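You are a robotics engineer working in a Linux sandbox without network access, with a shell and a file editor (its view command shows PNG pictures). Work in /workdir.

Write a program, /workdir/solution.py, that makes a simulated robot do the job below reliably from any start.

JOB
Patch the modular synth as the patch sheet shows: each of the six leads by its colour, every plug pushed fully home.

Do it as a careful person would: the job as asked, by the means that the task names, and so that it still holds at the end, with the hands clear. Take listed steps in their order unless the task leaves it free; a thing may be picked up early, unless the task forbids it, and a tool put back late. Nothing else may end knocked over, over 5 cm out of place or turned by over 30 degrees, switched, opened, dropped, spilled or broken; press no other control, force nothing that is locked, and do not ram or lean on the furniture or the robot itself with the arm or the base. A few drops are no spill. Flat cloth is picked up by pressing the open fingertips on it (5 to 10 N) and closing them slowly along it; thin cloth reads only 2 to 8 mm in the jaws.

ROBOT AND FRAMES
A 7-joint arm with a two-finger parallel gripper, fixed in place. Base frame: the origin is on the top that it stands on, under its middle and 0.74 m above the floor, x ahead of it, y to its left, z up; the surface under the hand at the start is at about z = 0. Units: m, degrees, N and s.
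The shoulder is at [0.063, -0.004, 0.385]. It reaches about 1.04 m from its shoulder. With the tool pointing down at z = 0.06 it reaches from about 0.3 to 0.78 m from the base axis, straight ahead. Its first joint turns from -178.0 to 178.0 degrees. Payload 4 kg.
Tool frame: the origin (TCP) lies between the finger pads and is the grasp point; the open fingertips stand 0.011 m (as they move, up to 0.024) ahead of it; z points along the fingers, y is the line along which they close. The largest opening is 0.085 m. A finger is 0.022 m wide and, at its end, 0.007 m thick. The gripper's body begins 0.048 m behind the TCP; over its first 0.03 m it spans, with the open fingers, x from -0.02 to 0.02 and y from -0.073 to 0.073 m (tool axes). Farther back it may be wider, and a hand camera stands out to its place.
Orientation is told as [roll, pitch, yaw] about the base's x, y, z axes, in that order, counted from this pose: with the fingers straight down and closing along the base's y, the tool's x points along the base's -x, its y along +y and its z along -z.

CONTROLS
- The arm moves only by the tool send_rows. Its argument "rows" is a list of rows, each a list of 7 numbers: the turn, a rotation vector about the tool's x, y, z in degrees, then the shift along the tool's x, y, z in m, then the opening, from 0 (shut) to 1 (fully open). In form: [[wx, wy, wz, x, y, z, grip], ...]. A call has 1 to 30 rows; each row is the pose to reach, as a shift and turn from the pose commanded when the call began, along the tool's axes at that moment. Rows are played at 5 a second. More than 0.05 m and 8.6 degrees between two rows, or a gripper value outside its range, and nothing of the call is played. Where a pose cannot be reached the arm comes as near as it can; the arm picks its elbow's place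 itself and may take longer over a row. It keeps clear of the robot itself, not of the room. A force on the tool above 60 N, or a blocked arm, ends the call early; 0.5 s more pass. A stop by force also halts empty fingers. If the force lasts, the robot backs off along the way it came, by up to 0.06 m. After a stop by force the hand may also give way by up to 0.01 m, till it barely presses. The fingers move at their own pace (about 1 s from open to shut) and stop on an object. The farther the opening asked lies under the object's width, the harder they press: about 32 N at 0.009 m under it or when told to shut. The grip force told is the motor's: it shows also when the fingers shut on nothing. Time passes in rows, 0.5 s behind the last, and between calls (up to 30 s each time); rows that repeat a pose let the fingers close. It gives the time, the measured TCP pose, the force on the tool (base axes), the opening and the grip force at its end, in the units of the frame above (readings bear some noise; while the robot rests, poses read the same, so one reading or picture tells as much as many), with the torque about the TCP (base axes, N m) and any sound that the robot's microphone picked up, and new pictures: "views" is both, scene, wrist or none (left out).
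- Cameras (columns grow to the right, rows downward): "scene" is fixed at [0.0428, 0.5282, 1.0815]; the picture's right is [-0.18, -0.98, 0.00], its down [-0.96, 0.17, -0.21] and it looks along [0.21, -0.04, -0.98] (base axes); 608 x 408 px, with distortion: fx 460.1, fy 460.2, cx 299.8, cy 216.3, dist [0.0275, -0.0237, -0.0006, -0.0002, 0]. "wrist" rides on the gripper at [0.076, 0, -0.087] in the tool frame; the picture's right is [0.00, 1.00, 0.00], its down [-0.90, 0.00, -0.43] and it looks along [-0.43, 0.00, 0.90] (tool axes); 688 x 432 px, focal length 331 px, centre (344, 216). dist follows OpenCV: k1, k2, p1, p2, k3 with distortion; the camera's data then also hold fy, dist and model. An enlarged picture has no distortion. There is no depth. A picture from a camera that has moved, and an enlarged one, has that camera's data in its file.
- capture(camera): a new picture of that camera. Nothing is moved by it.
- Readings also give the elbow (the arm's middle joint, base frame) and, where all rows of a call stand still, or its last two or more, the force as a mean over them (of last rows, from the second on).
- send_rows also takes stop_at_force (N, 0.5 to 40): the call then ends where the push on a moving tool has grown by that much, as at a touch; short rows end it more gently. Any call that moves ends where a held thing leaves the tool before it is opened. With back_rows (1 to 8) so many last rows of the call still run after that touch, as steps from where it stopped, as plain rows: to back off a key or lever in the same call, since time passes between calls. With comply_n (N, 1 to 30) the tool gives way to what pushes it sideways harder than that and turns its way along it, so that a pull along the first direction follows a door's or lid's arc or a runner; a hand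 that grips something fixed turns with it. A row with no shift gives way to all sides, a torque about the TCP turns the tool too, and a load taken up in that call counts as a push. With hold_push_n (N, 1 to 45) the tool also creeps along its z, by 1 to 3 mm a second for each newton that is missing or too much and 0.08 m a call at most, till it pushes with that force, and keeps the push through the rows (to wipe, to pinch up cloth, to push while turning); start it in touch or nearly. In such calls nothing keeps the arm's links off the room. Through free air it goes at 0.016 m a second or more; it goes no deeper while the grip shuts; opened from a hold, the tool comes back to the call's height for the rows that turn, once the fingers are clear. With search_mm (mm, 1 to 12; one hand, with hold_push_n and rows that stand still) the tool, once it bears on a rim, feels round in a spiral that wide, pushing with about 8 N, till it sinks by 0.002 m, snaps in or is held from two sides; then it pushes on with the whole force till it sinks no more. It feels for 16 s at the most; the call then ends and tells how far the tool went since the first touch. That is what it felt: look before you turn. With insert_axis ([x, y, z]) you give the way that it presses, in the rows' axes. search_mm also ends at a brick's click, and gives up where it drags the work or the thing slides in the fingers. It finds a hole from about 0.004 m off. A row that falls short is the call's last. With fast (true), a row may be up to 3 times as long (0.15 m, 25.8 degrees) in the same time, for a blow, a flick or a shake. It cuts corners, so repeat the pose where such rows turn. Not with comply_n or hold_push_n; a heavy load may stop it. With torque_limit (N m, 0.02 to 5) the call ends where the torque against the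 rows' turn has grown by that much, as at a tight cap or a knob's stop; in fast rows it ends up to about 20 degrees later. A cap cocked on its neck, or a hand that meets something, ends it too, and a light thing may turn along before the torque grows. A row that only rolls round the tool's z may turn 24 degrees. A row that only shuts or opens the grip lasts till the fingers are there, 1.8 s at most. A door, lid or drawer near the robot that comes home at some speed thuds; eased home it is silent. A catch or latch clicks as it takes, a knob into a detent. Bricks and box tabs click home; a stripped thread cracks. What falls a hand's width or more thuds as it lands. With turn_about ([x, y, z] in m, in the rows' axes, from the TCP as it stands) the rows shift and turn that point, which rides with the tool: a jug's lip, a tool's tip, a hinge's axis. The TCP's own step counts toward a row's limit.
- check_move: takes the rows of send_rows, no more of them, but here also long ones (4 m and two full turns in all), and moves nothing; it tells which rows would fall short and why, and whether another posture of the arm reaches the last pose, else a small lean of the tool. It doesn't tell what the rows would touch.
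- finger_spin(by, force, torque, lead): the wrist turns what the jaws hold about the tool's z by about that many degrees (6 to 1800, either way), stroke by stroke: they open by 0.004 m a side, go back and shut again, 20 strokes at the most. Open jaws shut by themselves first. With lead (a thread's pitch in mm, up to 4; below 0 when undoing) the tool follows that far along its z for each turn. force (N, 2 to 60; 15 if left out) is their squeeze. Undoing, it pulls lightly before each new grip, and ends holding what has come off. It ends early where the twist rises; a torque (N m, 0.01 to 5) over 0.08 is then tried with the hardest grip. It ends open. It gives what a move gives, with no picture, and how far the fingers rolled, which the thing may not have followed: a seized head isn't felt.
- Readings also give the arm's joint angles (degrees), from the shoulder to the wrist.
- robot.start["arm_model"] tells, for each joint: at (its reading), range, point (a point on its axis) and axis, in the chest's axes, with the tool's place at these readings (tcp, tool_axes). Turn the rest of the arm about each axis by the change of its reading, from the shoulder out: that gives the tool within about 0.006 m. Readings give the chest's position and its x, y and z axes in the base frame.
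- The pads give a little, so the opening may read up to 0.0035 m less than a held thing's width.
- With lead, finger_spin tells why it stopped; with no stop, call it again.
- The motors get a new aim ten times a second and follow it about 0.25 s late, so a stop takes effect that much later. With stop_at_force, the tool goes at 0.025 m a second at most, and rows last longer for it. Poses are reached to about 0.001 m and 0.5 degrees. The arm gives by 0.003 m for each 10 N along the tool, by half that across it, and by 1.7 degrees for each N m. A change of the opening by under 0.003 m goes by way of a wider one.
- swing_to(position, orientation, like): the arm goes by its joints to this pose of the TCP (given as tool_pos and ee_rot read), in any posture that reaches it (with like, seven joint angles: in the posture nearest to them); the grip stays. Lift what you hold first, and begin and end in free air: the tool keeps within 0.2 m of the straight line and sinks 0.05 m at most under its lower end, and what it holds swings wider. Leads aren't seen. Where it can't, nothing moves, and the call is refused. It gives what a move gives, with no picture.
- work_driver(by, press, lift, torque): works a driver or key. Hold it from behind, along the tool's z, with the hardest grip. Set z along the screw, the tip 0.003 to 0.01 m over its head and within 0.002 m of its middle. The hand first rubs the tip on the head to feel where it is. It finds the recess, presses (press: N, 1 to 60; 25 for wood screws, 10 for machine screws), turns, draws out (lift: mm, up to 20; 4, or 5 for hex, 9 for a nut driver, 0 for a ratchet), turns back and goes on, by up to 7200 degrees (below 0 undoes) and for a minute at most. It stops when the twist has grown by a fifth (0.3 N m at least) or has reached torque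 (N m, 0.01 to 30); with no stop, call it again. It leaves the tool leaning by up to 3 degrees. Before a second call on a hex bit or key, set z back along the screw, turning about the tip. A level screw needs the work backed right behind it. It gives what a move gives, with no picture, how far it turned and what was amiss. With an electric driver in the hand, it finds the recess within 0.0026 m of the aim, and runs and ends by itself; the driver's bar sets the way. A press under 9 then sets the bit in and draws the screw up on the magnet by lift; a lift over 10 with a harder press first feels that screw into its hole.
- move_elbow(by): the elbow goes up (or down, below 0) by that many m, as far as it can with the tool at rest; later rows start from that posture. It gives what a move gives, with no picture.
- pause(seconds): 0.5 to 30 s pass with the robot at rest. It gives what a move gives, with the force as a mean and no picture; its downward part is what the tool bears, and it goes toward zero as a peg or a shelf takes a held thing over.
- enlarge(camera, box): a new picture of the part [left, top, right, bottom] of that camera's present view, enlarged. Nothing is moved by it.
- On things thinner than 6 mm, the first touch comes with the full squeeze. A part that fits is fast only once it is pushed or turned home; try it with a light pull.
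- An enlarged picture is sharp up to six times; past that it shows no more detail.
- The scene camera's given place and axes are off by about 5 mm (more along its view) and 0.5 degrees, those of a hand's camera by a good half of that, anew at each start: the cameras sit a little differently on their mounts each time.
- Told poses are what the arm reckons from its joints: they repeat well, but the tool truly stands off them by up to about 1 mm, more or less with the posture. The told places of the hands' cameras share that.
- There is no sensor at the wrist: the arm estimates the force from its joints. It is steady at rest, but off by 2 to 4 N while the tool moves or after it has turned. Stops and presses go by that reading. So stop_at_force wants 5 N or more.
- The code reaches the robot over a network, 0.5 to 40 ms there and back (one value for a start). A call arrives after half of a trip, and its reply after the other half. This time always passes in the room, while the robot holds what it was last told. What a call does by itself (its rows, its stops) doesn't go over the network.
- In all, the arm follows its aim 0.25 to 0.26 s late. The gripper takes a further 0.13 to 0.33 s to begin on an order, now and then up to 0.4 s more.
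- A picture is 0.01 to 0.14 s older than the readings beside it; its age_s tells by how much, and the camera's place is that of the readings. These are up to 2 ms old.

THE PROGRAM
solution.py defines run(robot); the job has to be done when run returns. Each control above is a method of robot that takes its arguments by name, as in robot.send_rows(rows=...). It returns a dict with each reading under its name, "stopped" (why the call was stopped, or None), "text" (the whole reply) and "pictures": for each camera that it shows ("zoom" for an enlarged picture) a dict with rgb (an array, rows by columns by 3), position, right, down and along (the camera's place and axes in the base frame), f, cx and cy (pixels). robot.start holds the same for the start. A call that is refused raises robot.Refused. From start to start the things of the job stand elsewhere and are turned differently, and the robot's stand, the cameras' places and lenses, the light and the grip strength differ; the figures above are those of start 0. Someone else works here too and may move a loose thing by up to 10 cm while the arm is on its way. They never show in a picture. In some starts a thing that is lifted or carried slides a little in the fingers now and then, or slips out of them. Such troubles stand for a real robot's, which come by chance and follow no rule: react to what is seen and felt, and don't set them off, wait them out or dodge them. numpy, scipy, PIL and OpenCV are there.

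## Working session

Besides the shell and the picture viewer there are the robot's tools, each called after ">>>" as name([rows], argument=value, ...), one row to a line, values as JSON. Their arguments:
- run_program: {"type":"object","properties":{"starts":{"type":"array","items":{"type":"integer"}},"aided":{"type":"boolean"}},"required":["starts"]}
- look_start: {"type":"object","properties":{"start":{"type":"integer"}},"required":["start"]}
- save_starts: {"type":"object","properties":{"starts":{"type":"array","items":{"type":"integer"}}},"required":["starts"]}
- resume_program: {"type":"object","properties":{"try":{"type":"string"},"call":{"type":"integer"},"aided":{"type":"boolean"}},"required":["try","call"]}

Start 0 reads:
clock: 0.0
tool_pos: [0.4204, 0.3368, 0.317]
ee_rot: [0.0, 0.0, 0.0]
contact_force: [0.0, 0.0, 0.0]
moment: [0.0, 0.0, 0.0]
gripper_width: 0.0851
grip_force: 0.1
joint angles: [37.3, 29.7, -8.9, 84.1, 4.8, 66.6, 133.1]
elbow: [0.2279, 0.1211, 0.751]
chest position: [0.0001, -0.0, 0.3846]
chest axes: [[1.0, 0.0, 0.0], [0.0, 1.0, 0.0], [0.0, 0.0, 1.0]]
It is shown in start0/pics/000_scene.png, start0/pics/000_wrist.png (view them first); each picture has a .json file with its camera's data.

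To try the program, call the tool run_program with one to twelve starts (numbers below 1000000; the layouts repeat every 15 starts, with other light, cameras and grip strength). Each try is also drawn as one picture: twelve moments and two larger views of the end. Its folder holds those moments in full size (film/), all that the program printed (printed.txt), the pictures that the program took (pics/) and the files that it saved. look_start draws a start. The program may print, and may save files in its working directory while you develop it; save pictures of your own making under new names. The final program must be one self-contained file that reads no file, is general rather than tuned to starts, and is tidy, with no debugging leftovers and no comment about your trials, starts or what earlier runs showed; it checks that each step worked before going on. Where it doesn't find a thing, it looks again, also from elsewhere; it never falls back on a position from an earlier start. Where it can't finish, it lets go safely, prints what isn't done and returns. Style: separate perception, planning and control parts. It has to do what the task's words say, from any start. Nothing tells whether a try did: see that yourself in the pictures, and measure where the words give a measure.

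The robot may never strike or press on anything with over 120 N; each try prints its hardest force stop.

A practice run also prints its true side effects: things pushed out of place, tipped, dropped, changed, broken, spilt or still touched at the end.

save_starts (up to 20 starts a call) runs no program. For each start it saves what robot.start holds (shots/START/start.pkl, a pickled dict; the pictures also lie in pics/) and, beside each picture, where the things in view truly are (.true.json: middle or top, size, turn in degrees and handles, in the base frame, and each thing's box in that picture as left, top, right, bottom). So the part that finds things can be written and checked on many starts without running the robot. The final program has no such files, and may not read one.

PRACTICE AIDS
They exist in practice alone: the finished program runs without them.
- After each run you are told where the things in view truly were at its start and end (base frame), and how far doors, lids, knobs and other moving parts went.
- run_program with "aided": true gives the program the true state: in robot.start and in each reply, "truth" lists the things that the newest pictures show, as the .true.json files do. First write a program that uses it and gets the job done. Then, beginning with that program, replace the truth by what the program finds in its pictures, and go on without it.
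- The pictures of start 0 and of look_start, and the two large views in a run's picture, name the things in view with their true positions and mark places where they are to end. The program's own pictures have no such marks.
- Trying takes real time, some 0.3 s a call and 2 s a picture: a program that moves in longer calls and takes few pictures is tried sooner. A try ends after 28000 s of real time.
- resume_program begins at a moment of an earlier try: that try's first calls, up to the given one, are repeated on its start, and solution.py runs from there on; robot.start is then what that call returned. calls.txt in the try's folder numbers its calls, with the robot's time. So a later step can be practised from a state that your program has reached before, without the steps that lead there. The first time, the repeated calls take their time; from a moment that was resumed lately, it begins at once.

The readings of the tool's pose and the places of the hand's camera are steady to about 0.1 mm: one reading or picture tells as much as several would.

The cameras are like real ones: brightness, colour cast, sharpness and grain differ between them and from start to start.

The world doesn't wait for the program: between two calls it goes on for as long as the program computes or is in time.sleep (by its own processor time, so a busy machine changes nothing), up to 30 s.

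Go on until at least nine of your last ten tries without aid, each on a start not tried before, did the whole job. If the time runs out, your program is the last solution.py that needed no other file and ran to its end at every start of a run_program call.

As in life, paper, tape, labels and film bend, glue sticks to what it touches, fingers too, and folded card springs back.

```bash
cd /workdir; ls -laR . | head -50; cat start0/pics/*.json; nproc; free -g; python3 -V
```

```text
.:
total 16
drwxr-xr-x  4 agent agent 4096 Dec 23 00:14 .
drwxr-xr-x 22 root  root  4096 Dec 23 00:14 ..
drwxr-xr-x  2 agent agent 4096 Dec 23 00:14 pics
drwxr-xr-x  3 agent agent 4096 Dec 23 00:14 start0

./pics:
total 8
drwxr-xr-x 2 agent agent 4096 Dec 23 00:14 .
drwxr-xr-x 4 agent agent 4096 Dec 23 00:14 ..

./start0:
total 12
drwxr-xr-x 3 agent agent 4096 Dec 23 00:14 .
drwxr-xr-x 4 agent agent 4096 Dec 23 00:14 ..
drwxr-xr-x 2 agent agent 4096 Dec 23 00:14 pics

./start0/pics:
total 736
drwxr-xr-x 2 agent agent   4096 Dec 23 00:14 .
drwxr-xr-x 3 agent agent   4096 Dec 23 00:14 ..
-rw-r--r-- 1 agent agent    278 Jan  1  1970 000_scene.json
-rw-r--r-- 1 agent agent 361938 Jan  1  1970 000_scene.png
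-rw-r--r-- 1 agent agent    197 Jan  1  1970 000_wrist.json
-rw-r--r-- 1 agent agent 370553 Jan  1  1970 000_wrist.png
{"position": [0.0428, 0.5282, 1.0815], "right": [-0.1773, -0.9842, 0.0], "down": [-0.9619, 0.1733, -0.2114], "along": [0.208, -0.0375, -0.9774], "f": 460.1, "cx": 299.8, "cy": 216.3, "fy": 460.2, "dist": [0.0275, -0.0237, -0.0006, -0.0002, 0], "model": "radial", "age_s": 0.138}{"position": [0.3447, 0.3367, 0.4043], "right": [-0.0005, 1.0, -0.0004], "down": [0.9032, 0.0006, 0.4293], "along": [0.4293, -0.0001, -0.9032], "f": 330.8, "cx": 344.0, "cy": 216.0, "age_s": 0.116}2
               total        used        free      shared  buff/cache   available
Mem:               3           0           3           0           0           3
Swap:              0           0           0
Python 3.13.15
```

View /workdir/start0/pics/000_scene.png

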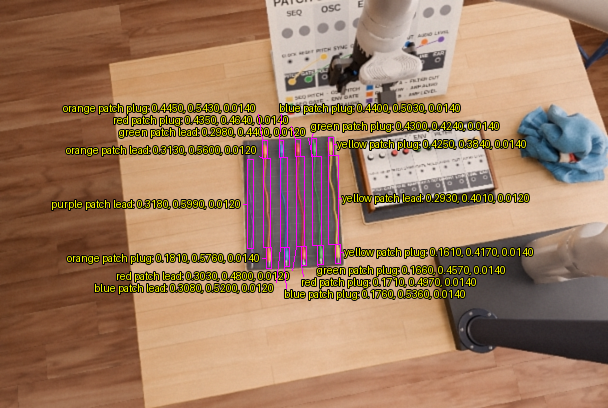

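View /workdir/start0/pics/000_wrist.png

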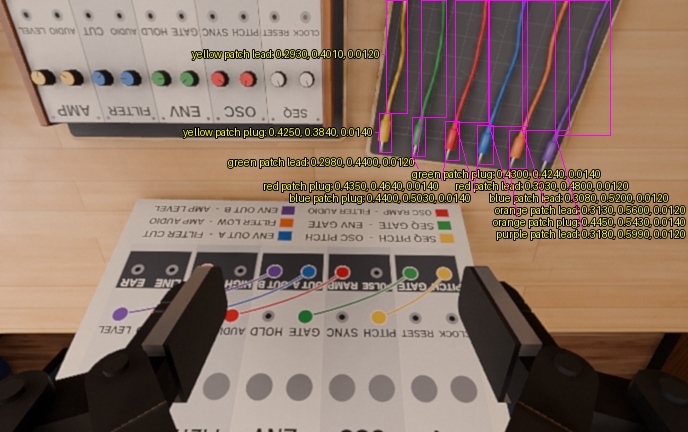

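>>> save_starts(starts=[0,1,2,3,4,5,6,7,8,9,10,11,12,13,14])

```text
shots/0: start.pkl, pics/000_scene.true.json, pics/000_wrist.true.json
shots/1: start.pkl, pics/000_scene.true.json, pics/000_wrist.true.json
shots/2: start.pkl, pics/000_scene.true.json, pics/000_wrist.true.json
shots/3: start.pkl, pics/000_scene.true.json, pics/000_wrist.true.json
shots/4: start.pkl, pics/000_scene.true.json, pics/000_wrist.true.json
shots/5: start.pkl, pics/000_scene.true.json, pics/000_wrist.true.json
shots/6: start.pkl, pics/000_scene.true.json, pics/000_wrist.true.json
shots/7: start.pkl, pics/000_scene.true.json, pics/000_wrist.true.json
shots/8: start.pkl, pics/000_scene.true.json, pics/000_wrist.true.json
shots/9: start.pkl, pics/000_scene.true.json, pics/000_wrist.true.json
shots/10: start.pkl, pics/000_scene.true.json, pics/000_wrist.true.json
shots/11: start.pkl, pics/000_scene.true.json, pics/000_wrist.true.json
shots/12: start.pkl, pics/000_scene.true.json, pics/000_wrist.true.json
shots/13: start.pkl, pics/000_scene.true.json, pics/000_wrist.true.json
shots/14: start.pkl, pics/000_scene.true.json, pics/000_wrist.true.json
```

```bash
cd /workdir; ls -R shots/0; cat shots/0/pics/000_scene.true.json; echo; cat shots/0/pics/000_wrist.true.json; python3 -c "
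import pickle
s=pickle.load(open('shots/0/start.pkl','rb'))
for k,v in s.items():
    if k=='pictures':
        for c,p in v.items(): print(c,{a:(b if a!='rgb' else b.shape) for a,b in p.items()})
    else: print(k,v)
"; pip list 2>/dev/null
```

```text
shots/0:
pics
start.pkl

shots/0/pics:
000_scene.json
000_scene.png
000_scene.true.json
000_wrist.json
000_wrist.png
000_wrist.true.json
{"time_s": 0.0, "things": [{"name": "yellow patch lead", "centre": [0.293, 0.401, 0.012], "corners": [[0.182, 0.415, 0.015], [0.182, 0.415, 0.015], [0.404, 0.387, 0.015], [0.404, 0.387, 0.015]], "top_z": 0.015, "box": [328, 155, 338, 244]}, {"name": "yellow patch plug", "centre": [0.161, 0.417, 0.014], "size": [0.011, 0.011, 0.046], "yaw": -97.0, "tilt": 90, "foot_top_z": [0.008, 0.021], "box": [335, 244, 340, 263]}, {"name": "yellow patch plug", "centre": [0.425, 0.384, 0.014], "size": [0.011, 0.011, 0.046], "yaw": -97.0, "tilt": 90, "foot_top_z": [0.008, 0.021], "box": [328, 137, 333, 155]}, {"name": "green patch lead", "centre": [0.298, 0.44, 0.012], "corners": [[0.187, 0.454, 0.015], [0.187, 0.454, 0.015], [0.409, 0.427, 0.015], [0.409, 0.427, 0.015]], "top_z": 0.015, "box": [312, 156, 321, 245]}, {"name": "green patch plug", "centre": [0.166, 0.457, 0.014], "size": [0.011, 0.011, 0.046], "yaw": -97.0, "tilt": 90, "foot_top_z": [0.008, 0.021], "box": [317, 245, 323, 264]}, {"name": "green patch plug", "centre": [0.43, 0.424, 0.014], "size": [0.011, 0.011, 0.046], "yaw": -97.0, "tilt": 90, "foot_top_z": [0.008, 0.021], "box": [311, 138, 316, 156]}, {"name": "red patch lead", "centre": [0.303, 0.48, 0.012], "corners": [[0.192, 0.494, 0.015], [0.192, 0.494, 0.015], [0.414, 0.466, 0.015], [0.414, 0.466, 0.015]], "top_z": 0.015, "box": [296, 156, 304, 246]}, {"name": "red patch plug", "centre":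 [0.171, 0.497, 0.014], "size": [0.011, 0.011, 0.046], "yaw": -97.0, "tilt": 90, "foot_top_z": [0.008, 0.021], "box": [301, 246, 306, 265]}, {"name": "red patch plug", "centre": [0.435, 0.464, 0.014], "size": [0.011, 0.011, 0.046], "yaw": -97.0, "tilt": 90, "foot_top_z": [0.008, 0.021], "box": [295, 139, 300, 156]}, {"name": "blue patch lead", "centre": [0.308, 0.52, 0.012], "corners": [[0.197, 0.534, 0.015], [0.197, 0.534, 0.015], [0.419, 0.506, 0.015], [0.419, 0.506, 0.015]], "top_z": 0.015, "box": [280, 157, 287, 247]}, {"name": "blue patch plug", "centre": [0.176, 0.536, 0.014], "size": [0.011, 0.011, 0.046], "yaw": -97.0, "tilt": 90, "foot_top_z": [0.008, 0.021], "box": [284, 247, 289, 266]}, {"name": "blue patch plug", "centre": [0.44, 0.503, 0.014], "size": [0.011, 0.011, 0.046], "yaw": -97.0, "tilt": 90, "foot_top_z": [0.008, 0.021], "box": [279, 140, 283, 157]}, {"name": "orange patch lead", "centre": [0.313, 0.56, 0.012], "corners": [[0.202, 0.573, 0.015], [0.202, 0.573, 0.015], [0.424, 0.546, 0.015], [0.424, 0.546, 0.015]], "top_z": 0.015, "box": [263, 158, 270, 247]}, {"name": "orange patch plug", "centre": [0.181, 0.576, 0.014], "size": [0.011, 0.011, 0.046], "yaw": -97.0, "tilt": 90, "foot_top_z": [0.008, 0.021], "box": [266, 247, 271, 268]}, {"name": "orange patch plug", "centre": [0.445, 0.543, 0.014], "size": [0.011, 0.011, 0.046], "yaw": -97.0, "tilt": 90, "foot_top_z": [0.008, 0.021], "box": [262, 140, 267, 158]}, {"name": "purple patch lead", "centre": [0.318, 0.599, 0.012], "corners": [[0.207, 0.613, 0.015], [0.207, 0.613, 0.015], [0.429, 0.585, 0.015], [0.429, 0.585, 0.015]], "top_z": 0.015, "box": [247, 159, 253, 248]}]}
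{"time_s": 0.0, "things": [{"name": "yellow patch lead", "centre": [0.293, 0.401, 0.012], "corners": [[0.182, 0.415, 0.015], [0.182, 0.415, 0.015], [0.404, 0.387, 0.015], [0.404, 0.387, 0.015]], "top_z": 0.015, "box": [386, 0, 407, 113]}, {"name": "yellow patch plug", "centre": [0.161, 0.417, 0.014], "size": [0.011, 0.011, 0.046], "yaw": -97.0, "tilt": 90, "foot_top_z": [0.008, 0.021]}, {"name": "yellow patch plug", "centre": [0.425, 0.384, 0.014], "size": [0.011, 0.011, 0.046], "yaw": -97.0, "tilt": 90, "foot_top_z": [0.008, 0.021], "box": [379, 113, 391, 152]}, {"name": "green patch lead", "centre": [0.298, 0.44, 0.012], "corners": [[0.187, 0.454, 0.015], [0.187, 0.454, 0.015], [0.409, 0.427, 0.015], [0.409, 0.427, 0.015]], "top_z": 0.015, "box": [421, 0, 446, 117]}, {"name": "green patch plug", "centre": [0.166, 0.457, 0.014], "size": [0.011, 0.011, 0.046], "yaw": -97.0, "tilt": 90, "foot_top_z": [0.008, 0.021]}, {"name": "green patch plug", "centre": [0.43, 0.424, 0.014], "size": [0.011, 0.011, 0.046], "yaw": -97.0, "tilt": 90, "foot_top_z": [0.008, 0.021], "box": [412, 117, 425, 156]}, {"name": "red patch lead", "centre": [0.303, 0.48, 0.012], "corners": [[0.192, 0.494, 0.015], [0.192, 0.494, 0.015], [0.414, 0.466, 0.015], [0.414, 0.466, 0.015]], "top_z": 0.015, "box": [455, 0, 488, 122]}, {"name": "red patch plug", "centre": [0.171, 0.497, 0.014], "size": [0.011, 0.011, 0.046], "yaw": -97.0, "tilt": 90, "foot_top_z": [0.008, 0.021]}, {"name": "red patch plug", "centre": [0.435, 0.464, 0.014], "size": [0.011, 0.011, 0.046], "yaw": -97.0, "tilt": 90, "foot_top_z": [0.008, 0.021], "box": [445, 121, 459, 160]}, {"name": "blue patch lead", "centre": [0.308, 0.52, 0.012], "corners": [[0.197, 0.534, 0.015], [0.197, 0.534, 0.015], [0.419, 0.506, 0.015], [0.419, 0.506, 0.015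]], "top_z": 0.015, "box": [489, 0, 527, 126]}, {"name": "blue patch plug", "centre": [0.176, 0.536, 0.014], "size": [0.011, 0.011, 0.046], "yaw": -97.0, "tilt": 90, "foot_top_z": [0.008, 0.021]}, {"name": "blue patch plug", "centre": [0.44, 0.503, 0.014], "size": [0.011, 0.011, 0.046], "yaw": -97.0, "tilt": 90, "foot_top_z": [0.008, 0.021], "box": [477, 125, 493, 164]}, {"name": "orange patch lead", "centre": [0.313, 0.56, 0.012], "corners": [[0.202, 0.573, 0.015], [0.202, 0.573, 0.015], [0.424, 0.546, 0.015], [0.424, 0.546, 0.015]], "top_z": 0.015, "box": [522, 0, 569, 130]}, {"name": "orange patch plug", "centre": [0.181, 0.576, 0.014], "size": [0.011, 0.011, 0.046], "yaw": -97.0, "tilt": 90, "foot_top_z": [0.008, 0.021]}, {"name": "orange patch plug", "centre": [0.445, 0.543, 0.014], "size": [0.011, 0.011, 0.046], "yaw": -97.0, "tilt": 90, "foot_top_z": [0.008, 0.021], "box": [509, 130, 526, 168]}, {"name": "purple patch lead", "centre": [0.318, 0.599, 0.012], "corners": [[0.207, 0.613, 0.015], [0.207, 0.613, 0.015], [0.429, 0.585, 0.015], [0.429, 0.585, 0.015]], "top_z": 0.015, "box": [555, 0, 610, 135]}]}stopped None
text clock: 0.0
tool_pos: [0.4204, 0.3368, 0.317]
ee_rot: [0.0, 0.0, 0.0]
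contact_force: [0.0, 0.0, 0.0]
moment: [0.0, 0.0, 0.0]
gripper_width: 0.0851
grip_force: 0.1
joint angles: [37.3, 29.7, -8.9, 84.1, 4.8, 66.6, 133.1]
elbow: [0.2279, 0.1211, 0.751]
chest position: [0.0001, -0.0, 0.3846]
chest axes: [[1.0, 0.0, 0.0], [0.0, 1.0, 0.0], [0.0, 0.0, 1.0]]
clock 0.0
tool_pos [0.4204, 0.3368, 0.317]
ee_rot [0.0, 0.0, 0.0]
contact_force [0.0, 0.0, 0.0]
moment [0.0, 0.0, 0.0]
gripper_width 0.0851
grip_force 0.1
joint angles [37.3, 29.7, -8.9, 84.1, 4.8, 66.6, 133.1]
elbow [0.2279, 0.1211, 0.751]
chest position [0.0001, -0.0, 0.3846]
chest axes [[1.0, 0.0, 0.0], [0.0, 1.0, 0.0], [0.0, 0.0, 1.0]]
scene {'position': array([0.0428, 0.5282, 1.0815]), 'right': array([-0.1773, -0.9842,  0.    ]), 'down': array([-0.9619,  0.1733, -0.2114]), 'along': array([ 0.208 , -0.0375, -0.9774]), 'f': 460.1, 'cx': 299.8, 'cy': 216.3, 'fy': 460.2, 'dist': array([ 0.0275, -0.0237, -0.0006, -0.0002,  0.    ]), 'model': 'radial', 'age_s': 0.138, 'rgb': (408, 608, 3)}
wrist {'position': array([0.3447, 0.3367, 0.4043]), 'right': array([-5.e-04,  1.e+00, -4.e-04]), 'down': array([9.032e-01, 6.000e-04, 4.293e-01]), 'along': array([ 4.293e-01, -1.000e-04, -9.032e-01]), 'f': 330.8, 'cx': 344.0, 'cy': 216.0, 'age_s': 0.116, 'rgb': (432, 688, 3)}
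arm_model {'at': [37.27, 29.66, -8.91, 84.12, 4.76, 66.59, 133.07], 'range': [[-175.0, 175.0], [-126.0, 126.0], [-175.0, 175.0], [2.0, 145.0], [-175.0, 175.0], [-117.0, 117.0], [-175.0, 175.0]], 'point': [[0.06, 0.0, -0.1283], [0.0633, -0.0043, 0.0], [0.15, 0.0537, 0.1828], [0.2283, 0.1212, 0.3661], [0.3545, 0.2654, 0.2838], [0.4207, 0.3366, 0.2417], [0.4205, 0.3367, 0.0742]], 'axis': [[0.0, 0.0, 1.0], [-0.6055, 0.7958, 0.0], [-0.3939, -0.2997, -0.8689], [-0.7053, 0.7048, 0.0766], [-0.6267, -0.6703, 0.3974], [-0.7304, 0.6831, 0.0005], [0.0004, -0.0003, 1.0]], 'slides': [False, False, False, False, False, False, False], 'tcp': [0.4205, 0.3368, -0.0678], 'tool_axes': [[-1.0, 0.0002, 0.0004], [0.0002, 1.0, 0.0003], [-0.0004, 0.0003, -1.0]]}
```

```bash
cd /workdir; mkdir -p tmp; python3 -c "
import cv2,numpy as np
for cam in ['scene','wrist']:
    ims=[cv2.imread(f'shots/{i}/pics/000_{cam}.png') for i in range(15)]
    for k in range(2):
        s=ims[k*9:k*9+9]
        cv2.imwrite(f'tmp/m_{cam}{k}.png',np.vstack([np.hstack(s[j:j+3]) for j in range(0,len(s),3)]))
"
```

```text
(no output)
```

View /workdir/tmp/m_scene0.png

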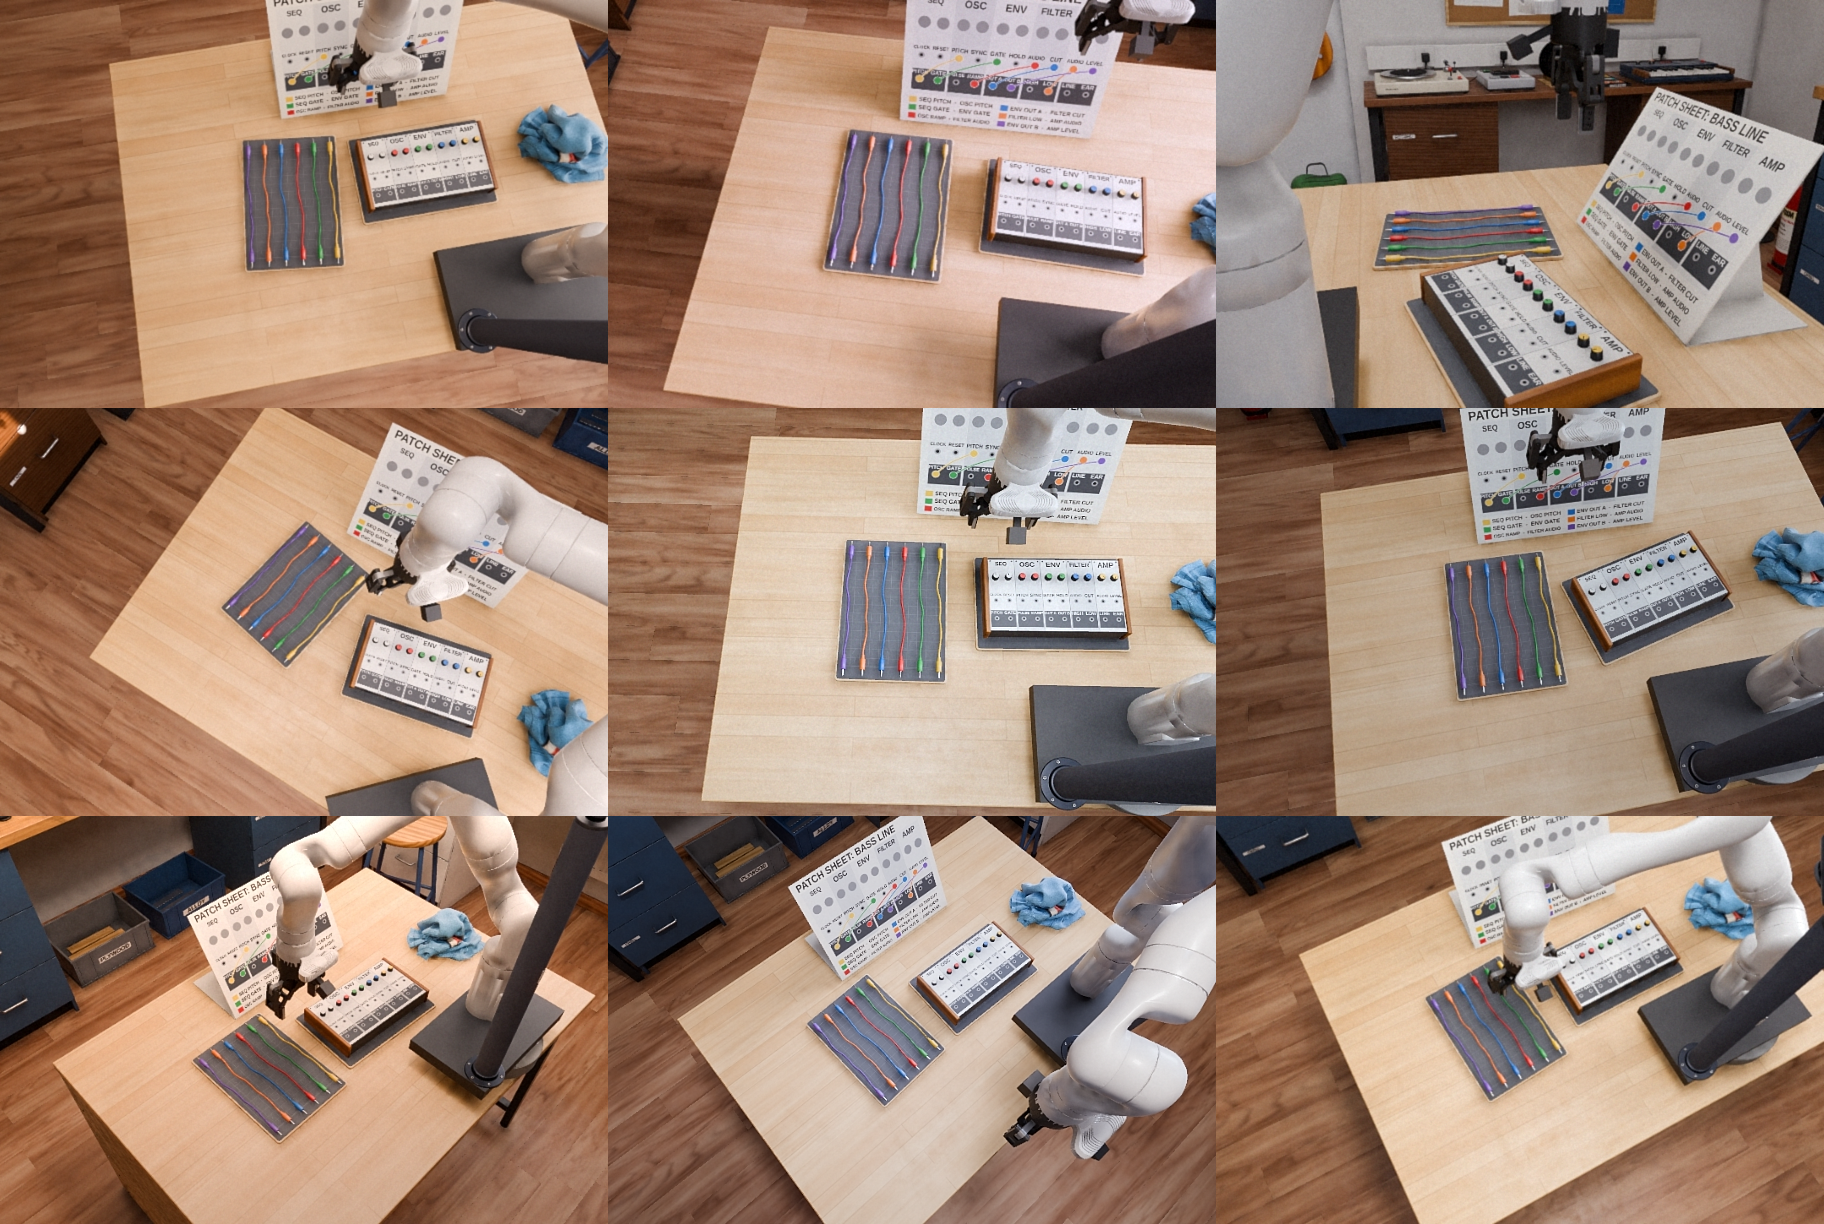

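View /workdir/tmp/m_scene1.png

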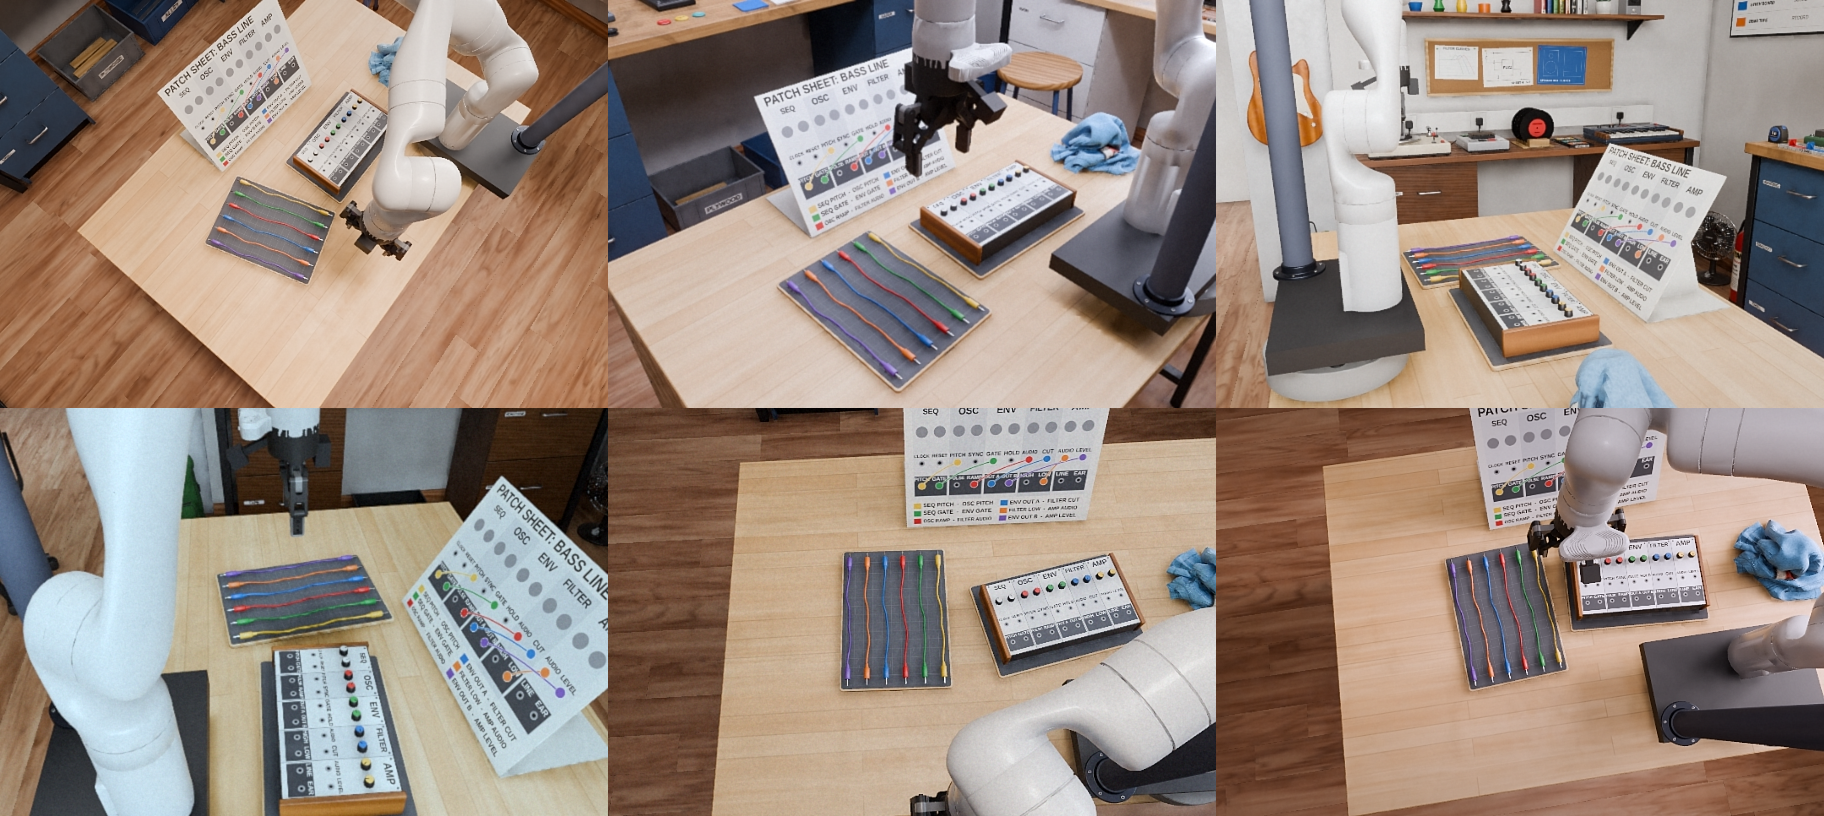

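```bash
cd /workdir; python3 -c "
import pickle,json,numpy as np
for i in range(15):
    s=pickle.load(open(f'shots/{i}/start.pkl','rb'))
    print(i,s['tool_pos'],s['ee_rot'],s['joint angles'],s['chest position'],'scene',s['pictures']['scene']['position'],s['pictures']['scene']['f'],s['pictures']['wrist']['f'],s['pictures']['wrist']['rgb'].shape, s['pictures']['wrist'].get('dist'),s['arm_model']['point'][:2])
    t=json.load(open(f'shots/{i}/pics/000_scene.true.json'))['things']+json.load(open(f'shots/{i}/pics/000_wrist.true.json'))['things']
    seen=set()
    for x in t:
        k=(x['name'],tuple(x.get('centre',[])))
        if k in seen: continue
        seen.add(k)
        if 'patch lead' in x['name']: continue
        if 'plug' in x['name'] and not ('yellow' in x['name'] or 'purple' in x['name']): continue
        print('    ',{a:b for a,b in x.items() if a!='box'})
"; python3 -c "import cv2,scipy,numpy;print(cv2.__version__,scipy.__version__,numpy.__version__)"; python3 -c "import matplotlib; print(matplotlib.__version__)"; python3 -c "import mujoco"; which gcc g++
```

```text
0 [0.4204, 0.3368, 0.317] [0.0, 0.0, 0.0] [37.3, 29.7, -8.9, 84.1, 4.8, 66.6, 133.1] [0.0001, -0.0, 0.3846] scene [0.0428 0.5282 1.0815] 460.1 330.8 (432, 688, 3) None [[0.06, 0.0, -0.1283], [0.0633, -0.0043, 0.0]]
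     {'name': 'yellow patch plug', 'centre': [0.161, 0.417, 0.014], 'size': [0.011, 0.011, 0.046], 'yaw': -97.0, 'tilt': 90, 'foot_top_z': [0.008, 0.021]}
     {'name': 'yellow patch plug', 'centre': [0.425, 0.384, 0.014], 'size': [0.011, 0.011, 0.046], 'yaw': -97.0, 'tilt': 90, 'foot_top_z': [0.008, 0.021]}
1 [0.4955, 0.0929, 0.3165] [0.0, -0.1, -0.1] [-24.8, 36.2, -60.2, 92.9, 33.0, 70.4, 138.0] [0.0, -0.0, 0.3847] scene [-0.1235  0.3557  0.9975] 519.2 330.8 (432, 688, 3) None [[0.06, 0.0, -0.1283], [0.0577, -0.0049, 0.0]]
     {'name': 'yellow patch plug', 'centre': [0.189, 0.338, 0.014], 'size': [0.011, 0.011, 0.046], 'yaw': -90.0, 'tilt': 90, 'foot_top_z': [0.008, 0.021]}
     {'name': 'yellow patch plug', 'centre': [0.455, 0.34, 0.014], 'size': [0.011, 0.011, 0.046], 'yaw': -90.0, 'tilt': 90, 'foot_top_z': [0.008, 0.021]}
2 [0.4366, 0.3234, 0.269] [0.0, 0.0, 0.0] [34.3, 33.1, -9.8, 87.9, 6.3, 59.5, 134.2] [-0.0, 0.0001, 0.3848] scene [ 0.1593 -0.3934  0.4472] 541.5 330.8 (432, 688, 3) None [[0.06, 0.0, -0.1283], [0.063, -0.0044, 0.0]]
     {'name': 'yellow patch plug', 'centre': [0.165, 0.453, 0.014], 'size': [0.011, 0.011, 0.046], 'yaw': -97.0, 'tilt': 90, 'foot_top_z': [0.008, 0.021]}
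     {'name': 'yellow patch plug', 'centre': [0.429, 0.42, 0.014], 'size': [0.011, 0.011, 0.046], 'yaw': -97.0, 'tilt': 90, 'foot_top_z': [0.008, 0.021]}
3 [0.4893, -0.0149, 0.3037] [0.0, -0.1, 0.0] [-45.2, 44.3, -75.7, 97.1, 44.5, 74.9, 140.5] [-0.0001, -0.0001, 0.3849] scene [0.3037 0.2148 1.0735] 432.1 330.8 (432, 688, 3) None [[0.06, 0.0, -0.1283], [0.0562, -0.0038, 0.0]]
     {'name': 'yellow patch plug', 'centre': [0.447, 0.218, 0.014], 'size': [0.011, 0.011, 0.046], 'yaw': -146.0, 'tilt': 90, 'foot_top_z': [0.008, 0.021]}
     {'name': 'yellow patch plug', 'centre': [0.594, -0.003, 0.014], 'size': [0.011, 0.011, 0.046], 'yaw': -146.0, 'tilt': 90, 'foot_top_z': [0.008, 0.021]}
4 [0.358, 0.3017, 0.2944] [0.0, 0.0, -0.1] [39.3, 22.7, -8.1, 100.1, 3.7, 57.4, 131.1] [0.0, 0.0002, 0.385] scene [-0.0765  0.4582  1.056 ] 506.2 330.8 (432, 688, 3) None [[0.06, 0.0, -0.1283], [0.0634, -0.0042, 0.0]]
     {'name': 'yellow patch plug', 'centre': [0.171, 0.388, 0.014], 'size': [0.011, 0.011, 0.046], 'yaw': -91.0, 'tilt': 90, 'foot_top_z': [0.008, 0.021]}
     {'name': 'yellow patch plug', 'centre': [0.437, 0.385, 0.014], 'size': [0.011, 0.011, 0.046], 'yaw': -91.0, 'tilt': 90, 'foot_top_z': [0.008, 0.021]}
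5 [0.4371, 0.3232, 0.3379] [0.0, 0.0, 0.0] [33.7, 29.2, -10.9, 81.1, 5.6, 70.3, 134.9] [-0.0, -0.0002, 0.3848] scene [-0.0844  0.5122  1.0124] 497.1 330.8 (432, 688, 3) None [[0.06, 0.0, -0.1283], [0.063, -0.0045, 0.0]]
     {'name': 'yellow patch plug', 'centre': [0.189, 0.373, 0.014], 'size': [0.011, 0.011, 0.046], 'yaw': -92.0, 'tilt': 90, 'foot_top_z': [0.008, 0.021]}
     {'name': 'yellow patch plug', 'centre': [0.454, 0.361, 0.014], 'size': [0.011, 0.011, 0.046], 'yaw': -93.0, 'tilt': 90, 'foot_top_z': [0.008, 0.021]}
6 [0.2795, 0.4422, 0.2837] [0.0, 0.0, 0.0] [58.8, 31.6, -7.3, 87.4, 4.4, 61.2, 112.9] [0.0001, -0.0, 0.3848] scene [-0.3058  0.998   1.1742] 569.5 330.8 (432, 688, 3) None [[0.06, 0.0, -0.1283], [0.0646, -0.0028, 0.0]]
     {'name': 'yellow patch plug', 'centre': [0.209, 0.381, 0.014], 'size': [0.011, 0.011, 0.046], 'yaw': -90.0, 'tilt': 90, 'foot_top_z': [0.008, 0.021]}
     {'name': 'yellow patch plug', 'centre': [0.475, 0.382, 0.014], 'size': [0.011, 0.011, 0.046], 'yaw': -90.0, 'tilt': 90, 'foot_top_z': [0.008, 0.021]}
7 [-0.0649, 0.4552, 0.3426] [0.0, 0.0, 0.0] [97.1, 25.9, -12.3, 85.7, 5.7, 69.0, 69.8] [0.0001, -0.0001, 0.3848] scene [-6.0000e-04  6.9500e-01  1.0447e+00] 395.9 330.8 (432, 688, 3) None [[0.06, 0.0, -0.1283], [0.0653, 0.0007, 0.0]]
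     {'name': 'yellow patch plug', 'centre': [0.213, 0.403, 0.014], 'size': [0.011, 0.011, 0.046], 'yaw': -87.0, 'tilt': 90, 'foot_top_z': [0.008, 0.021]}
     {'name': 'yellow patch plug', 'centre': [0.479, 0.417, 0.014], 'size': [0.011, 0.011, 0.046], 'yaw': -87.0, 'tilt': 90, 'foot_top_z': [0.008, 0.021]}
8 [0.2368, 0.47, 0.2909] [0.0, 0.0, 0.0] [63.3, 32.3, -9.5, 84.8, 5.7, 63.3, 106.1] [0.0001, 0.0001, 0.3848] scene [-0.1861  0.7052  1.3715] 569.5 330.8 (432, 688, 3) None [[0.06, 0.0, -0.1283], [0.0648, -0.0024, 0.0]]
     {'name': 'yellow patch plug', 'centre': [0.149, 0.419, 0.014], 'size': [0.011, 0.011, 0.046], 'yaw': -85.0, 'tilt': 90, 'foot_top_z': [0.008, 0.021]}
     {'name': 'yellow patch plug', 'centre': [0.414, 0.441, 0.014], 'size': [0.011, 0.011, 0.046], 'yaw': -85.0, 'tilt': 90, 'foot_top_z': [0.008, 0.021]}
9 [0.5172, -0.0199, 0.3073] [0.0, -0.1, 0.0] [-42.4, 46.0, -73.5, 91.3, 45.0, 77.2, 143.1] [0.0, -0.0002, 0.3849] scene [ 0.7376 -0.0322  1.0481] 362.8 330.8 (432, 688, 3) None [[0.06, 0.0, -0.1283], [0.0564, -0.004, 0.0]]
     {'name': 'yellow patch plug', 'centre': [0.452, -0.159, 0.014], 'size': [0.011, 0.011, 0.046], 'yaw': -163.0, 'tilt': 90, 'foot_top_z': [0.008, 0.021]}
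     {'name': 'yellow patch plug', 'centre': [0.529, -0.413, 0.014], 'size': [0.011, 0.011, 0.046], 'yaw': -163.0, 'tilt': 90, 'foot_top_z': [0.008, 0.021]}
10 [0.2101, 0.4094, 0.3339] [0.0, 0.1, 0.1] [65.0, 21.4, -6.5, 93.9, 2.5, 64.8, 107.9] [-0.0, -0.0, 0.3847] scene [-0.2478  0.8797  0.725 ] 543.7 330.8 (432, 688, 3) None [[0.06, 0.0, -0.1283], [0.0649, -0.0023, 0.0]]
     {'name': 'yellow patch plug', 'centre': [0.181, 0.337, 0.014], 'size': [0.011, 0.011, 0.046], 'yaw': -87.0, 'tilt': 90, 'foot_top_z': [0.008, 0.021]}
     {'name': 'yellow patch plug', 'centre': [0.447, 0.35, 0.014], 'size': [0.011, 0.011, 0.046], 'yaw': -87.0, 'tilt': 90, 'foot_top_z': [0.008, 0.021]}
11 [0.1705, 0.4887, 0.3061] [0.1, 0.0, 0.0] [73.5, 30.9, -5.7, 83.8, 3.3, 65.4, 100.2] [-0.0001, 0.0, 0.3847] scene [ 0.0206 -0.8722  0.4828] 569.5 330.8 (432, 688, 3) None [[0.06, 0.0, -0.1283], [0.0652, -0.0015, 0.0]]
     {'name': 'yellow patch plug', 'centre': [0.204, 0.266, 0.014], 'size': [0.011, 0.011, 0.046], 'yaw': -86.0, 'tilt': 90, 'foot_top_z': [0.008, 0.021]}
     {'name': 'yellow patch plug', 'centre': [0.47, 0.283, 0.014], 'size': [0.011, 0.011, 0.046], 'yaw': -86.0, 'tilt': 90, 'foot_top_z': [0.008, 0.021]}
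12 [0.2761, 0.3805, 0.2673] [0.0, 0.0, -0.1] [54.4, 26.4, -8.3, 100.1, 4.5, 53.8, 115.4] [0.0001, 0.0001, 0.3847] scene [ 0.1852 -0.3525  0.6928] 524.9 330.8 (432, 688, 3) None [[0.06, 0.0, -0.1283], [0.0644, -0.0031, 0.0]]
     {'name': 'yellow patch plug', 'centre': [0.181, 0.38, 0.014], 'size': [0.011, 0.011, 0.046], 'yaw': -84.0, 'tilt': 90, 'foot_top_z': [0.008, 0.021]}
     {'name': 'yellow patch plug', 'centre': [0.446, 0.408, 0.014], 'size': [0.011, 0.011, 0.046], 'yaw': -84.0, 'tilt': 90, 'foot_top_z': [0.008, 0.021]}
13 [-0.1041, 0.4477, 0.3708] [0.0, 0.0, 0.0] [93.8, 26.9, -25.6, 80.8, 11.7, 74.9, 59.9] [-0.0, -0.0, 0.3847] scene [-0.1251  0.5237  1.044 ] 517.0 330.8 (432, 688, 3) None [[0.06, 0.0, -0.1283], [0.0654, 0.0004, 0.0]]
     {'name': 'yellow patch plug', 'centre': [0.173, 0.437, 0.014], 'size': [0.011, 0.011, 0.046], 'yaw': -92.0, 'tilt': 90, 'foot_top_z': [0.008, 0.021]}
     {'name': 'yellow patch plug', 'centre': [0.439, 0.429, 0.014], 'size': [0.011, 0.011, 0.046], 'yaw': -92.0, 'tilt': 90, 'foot_top_z': [0.008, 0.021]}
14 [0.2663, 0.3752, 0.3538] [0.0, 0.0, 0.0] [58.1, 19.1, -3.9, 93.2, 1.4, 67.7, 117.6] [0.0002, 0.0001, 0.3848] scene [0.0095 0.514  1.0792] 460.5 330.8 (432, 688, 3) None [[0.06, 0.0, -0.1283], [0.0646, -0.0028, 0.0]]
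     {'name': 'yellow patch plug', 'centre': [0.124, 0.388, 0.014], 'size': [0.011, 0.011, 0.046], 'yaw': -86.0, 'tilt': 90, 'foot_top_z': [0.008, 0.021]}
     {'name': 'yellow patch plug', 'centre': [0.389, 0.405, 0.014], 'size': [0.011, 0.011, 0.046], 'yaw': -87.0, 'tilt': 90, 'foot_top_z': [0.008, 0.021]}
4.12.0 1.16.1 2.3.5Traceback (most recent call last):
  File "<string>", line 1, in <module>
    import matplotlib; print(matplotlib.__version__)
    ^^^^^^^^^^^^^^^^^
ModuleNotFoundError: No module named 'matplotlib'
which: no gcc in (/usr/local/sbin:/usr/local/bin:/usr/sbin:/usr/bin:/sbin:/bin)
which: no g++ in (/usr/local/sbin:/usr/local/bin:/usr/sbin:/usr/bin:/sbin:/bin)
```

View /workdir/tmp/m_wrist0.png

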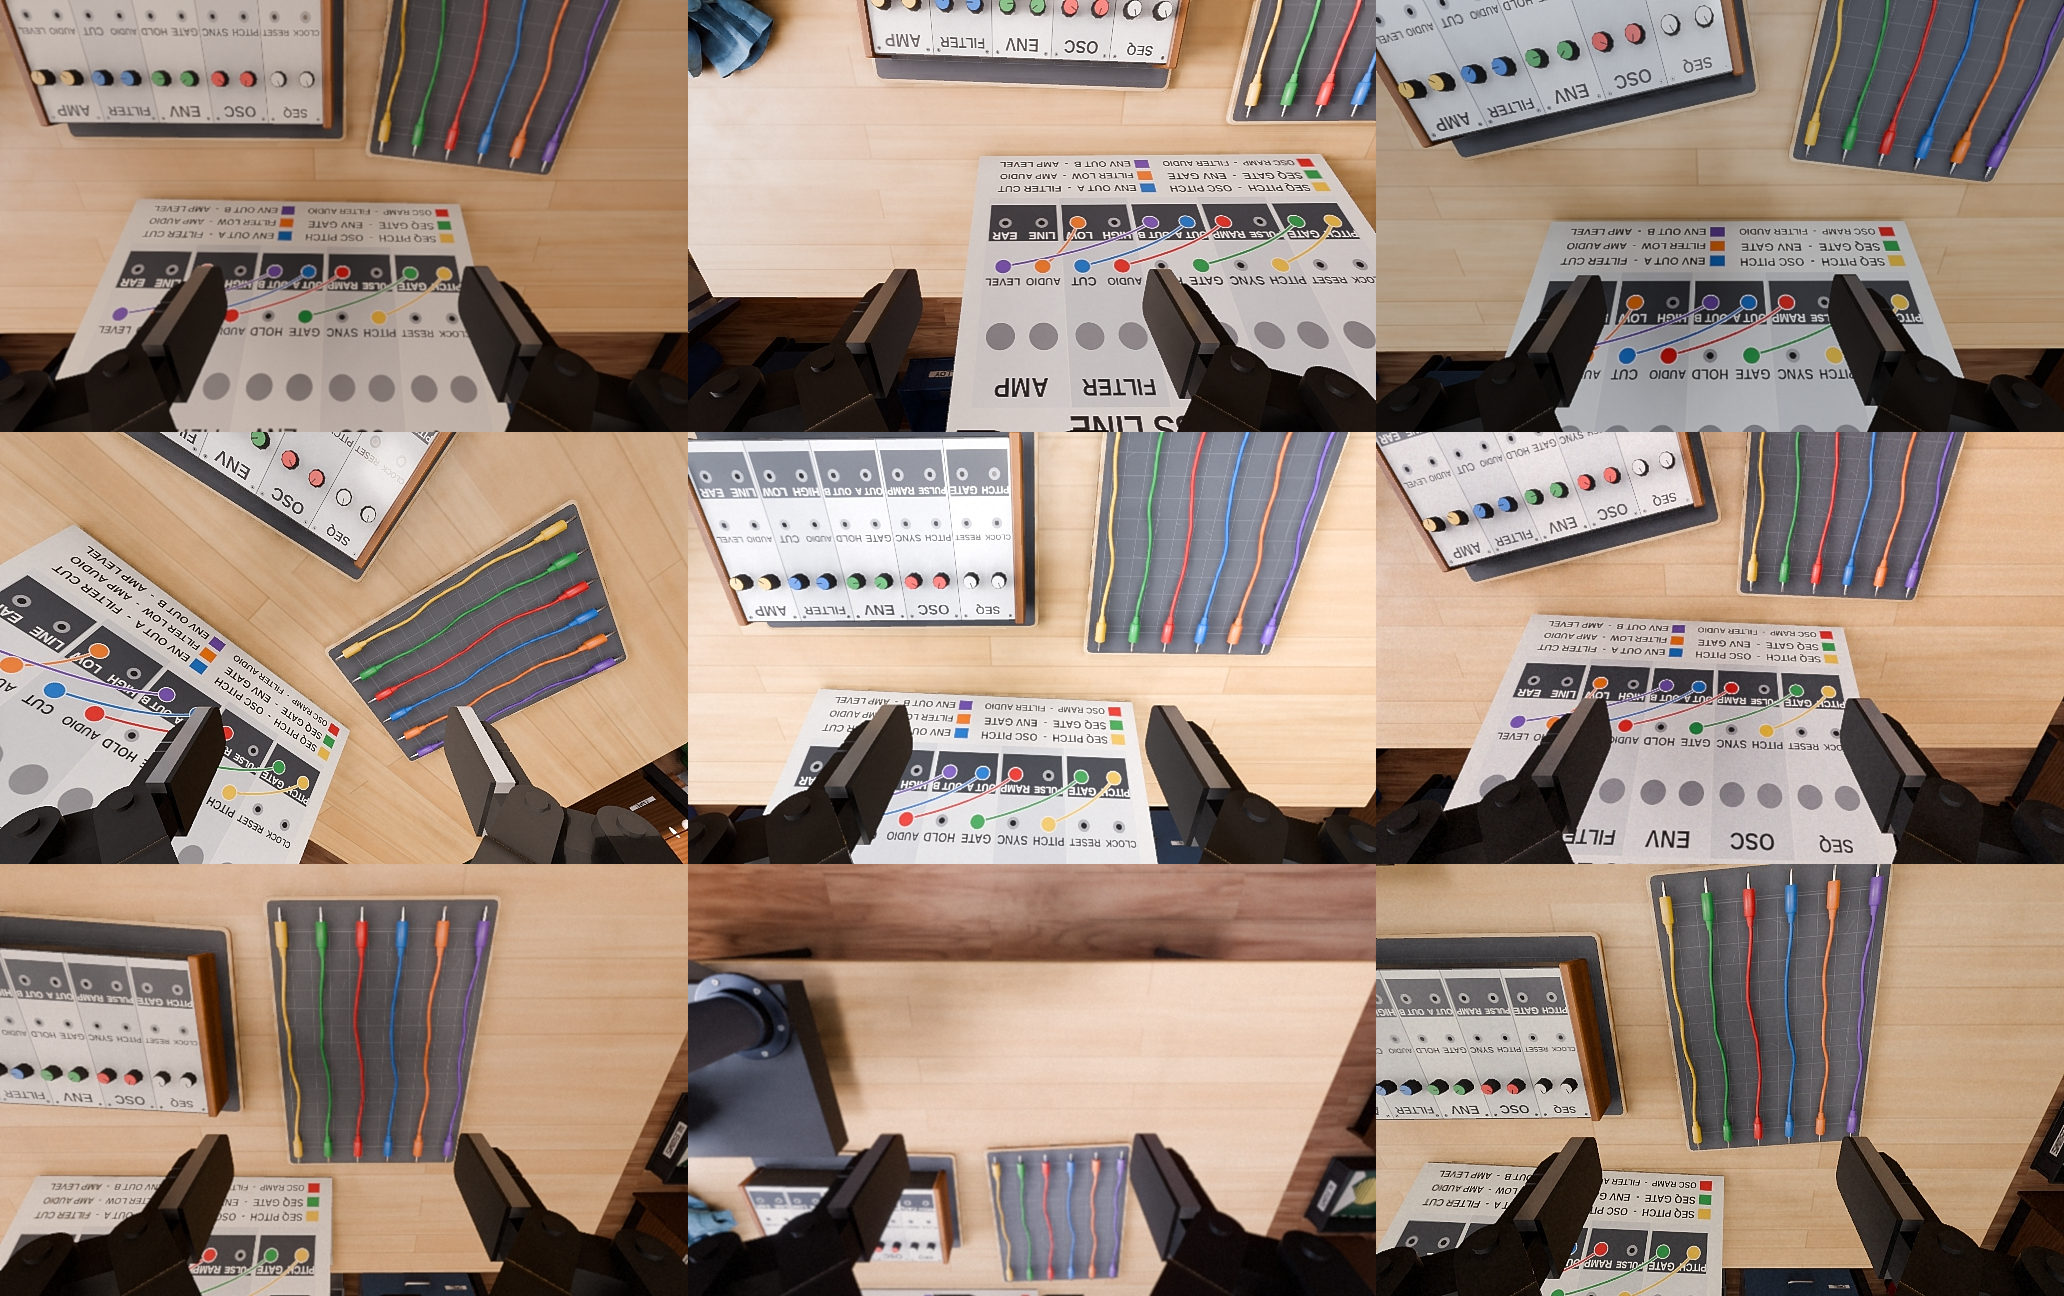

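```bash
mkdir -p /workdir/dev; cd /workdir; cat > dev/base.py <<'EOF'
import numpy as np, cv2, pickle, time, json
from scipy.spatial.transform import Rotation as Rot
R0=np.diag([-1.,1.,-1.])
def unit(v):
    v=np.asarray(v,float); return v/np.linalg.norm(v)
def rpy2R(e): return Rot.from_euler('xyz',e,degrees=True).as_matrix()@R0
def R2rpy(R): return Rot.from_matrix(R@R0).as_euler('xyz',degrees=True)
class Arm:
    def __init__(s,robot):
        s.r=robot; s.last=robot.start; s.sync(); s.g=min(1.,s.last['gripper_width']/0.085)
    def meas(s): return np.array(s.last['tool_pos']),rpy2R(s.last['ee_rot'])
    def sync(s): s.p,s.R=s.meas()
    def rows(s,way,step=0.04,turn=8.0):
        out=[];p,R,g=s.p,s.R,s.g
        for (p1,R1,g1) in way:
            rv=Rot.from_matrix(R.T@R1).as_rotvec()
            n=max(1,int(np.ceil(max(np.linalg.norm(p1-p)/step,np.degrees(np.linalg.norm(rv))/turn))))
            for k in range(1,n+1):
                out.append((p+(p1-p)*k/n,R@Rot.from_rotvec(rv*k/n).as_matrix(),g1))
            p,R,g=p1,R1,g1
        return out
    def play(s,poses,show=True,**kw):
        for i in range(0,len(poses),30):
            ch=poses[i:i+30]
            rows=[[*map(float,Rot.from_matrix(s.R.T@R).as_rotvec(degrees=True)),*map(float,s.R.T@(p-s.p)),float(g)] for p,R,g in ch]
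            s.last=s.r.send_rows(rows=rows,**kw)
            s.p,s.R,s.g=ch[-1]
            if show: s.show()
            if s.last['stopped']:
                s.sync(); break
        return s.last
    def show(s):
        l=s.last
        p,R=s.meas()
        print('t',l['clock'],'pos',l['tool_pos'],'err',np.round((p-s.p)*1e3,1),np.round(Rot.from_matrix(R@s.R.T).as_rotvec(degrees=True),1),'F',l['contact_force'],'w',l['gripper_width'],l['grip_force'],'q',l['joint angles'],l['stopped'],l.get('sound',''))
    def go(s,p=None,R=None,g=None,step=0.04,turn=8.0,hold=0,**kw):
        p=s.p if p is None else np.array(p,float); R=s.R if R is None else R; g=s.g if g is None else g
        r=s.rows([(p,R,g)],step,turn)
        return s.play(r+[r[-1]]*hold,**kw)
CAM=np.array([0.076,0,-0.087])
EOF
cat > dev/e1.py <<'EOF'
def run(robot):
    import os
    print(os.getcwd())
    a=Arm(robot)
    print([k for k in robot.start])
    R=rpy2R([0,25.4,0])
    for c in [(0.30,0.22,0.30),(0.33,0.15,0.24),(0.33,0.28,0.24),(0.30,0.49,0.34)]:
        a.go(np.array(c)-R@CAM,R,hold=2)
        r=robot.capture(camera='wrist')
        print(r['text']); print(list(r), {k:v for k,v in r['pictures']['wrist'].items() if k!='rgb'})
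        r=robot.enlarge(camera='wrist',box=[244,150,444,280])
        print(r['text']); print(list(r), {k:(v if k!='rgb' else v.shape) for k,v in r['pictures']['zoom'].items()})
    print(r.get('truth'))
    a.go(np.array((0.425,0.384,0.19))-R@CAM,R,hold=2)
    r=robot.capture(camera='wrist')
    r=robot.enlarge(camera='wrist',box=[284,156,404,276])
    print({k:(v if k!='rgb' else v.shape) for k,v in r['pictures']['zoom'].items()})
    a.go(g=0.13,hold=5)
    print(a.last['text'])
    r=robot.capture(camera='wrist')
    a.go((0.3,0.5,0.2),rpy2R([0,0,0]),g=0,hold=3)
    r=robot.capture(camera='wrist')
    r=robot.capture(camera='scene')
    print(r.get('truth'))
EOF
cat dev/base.py dev/e1.py > solution.py
```

```text
(no output)
```

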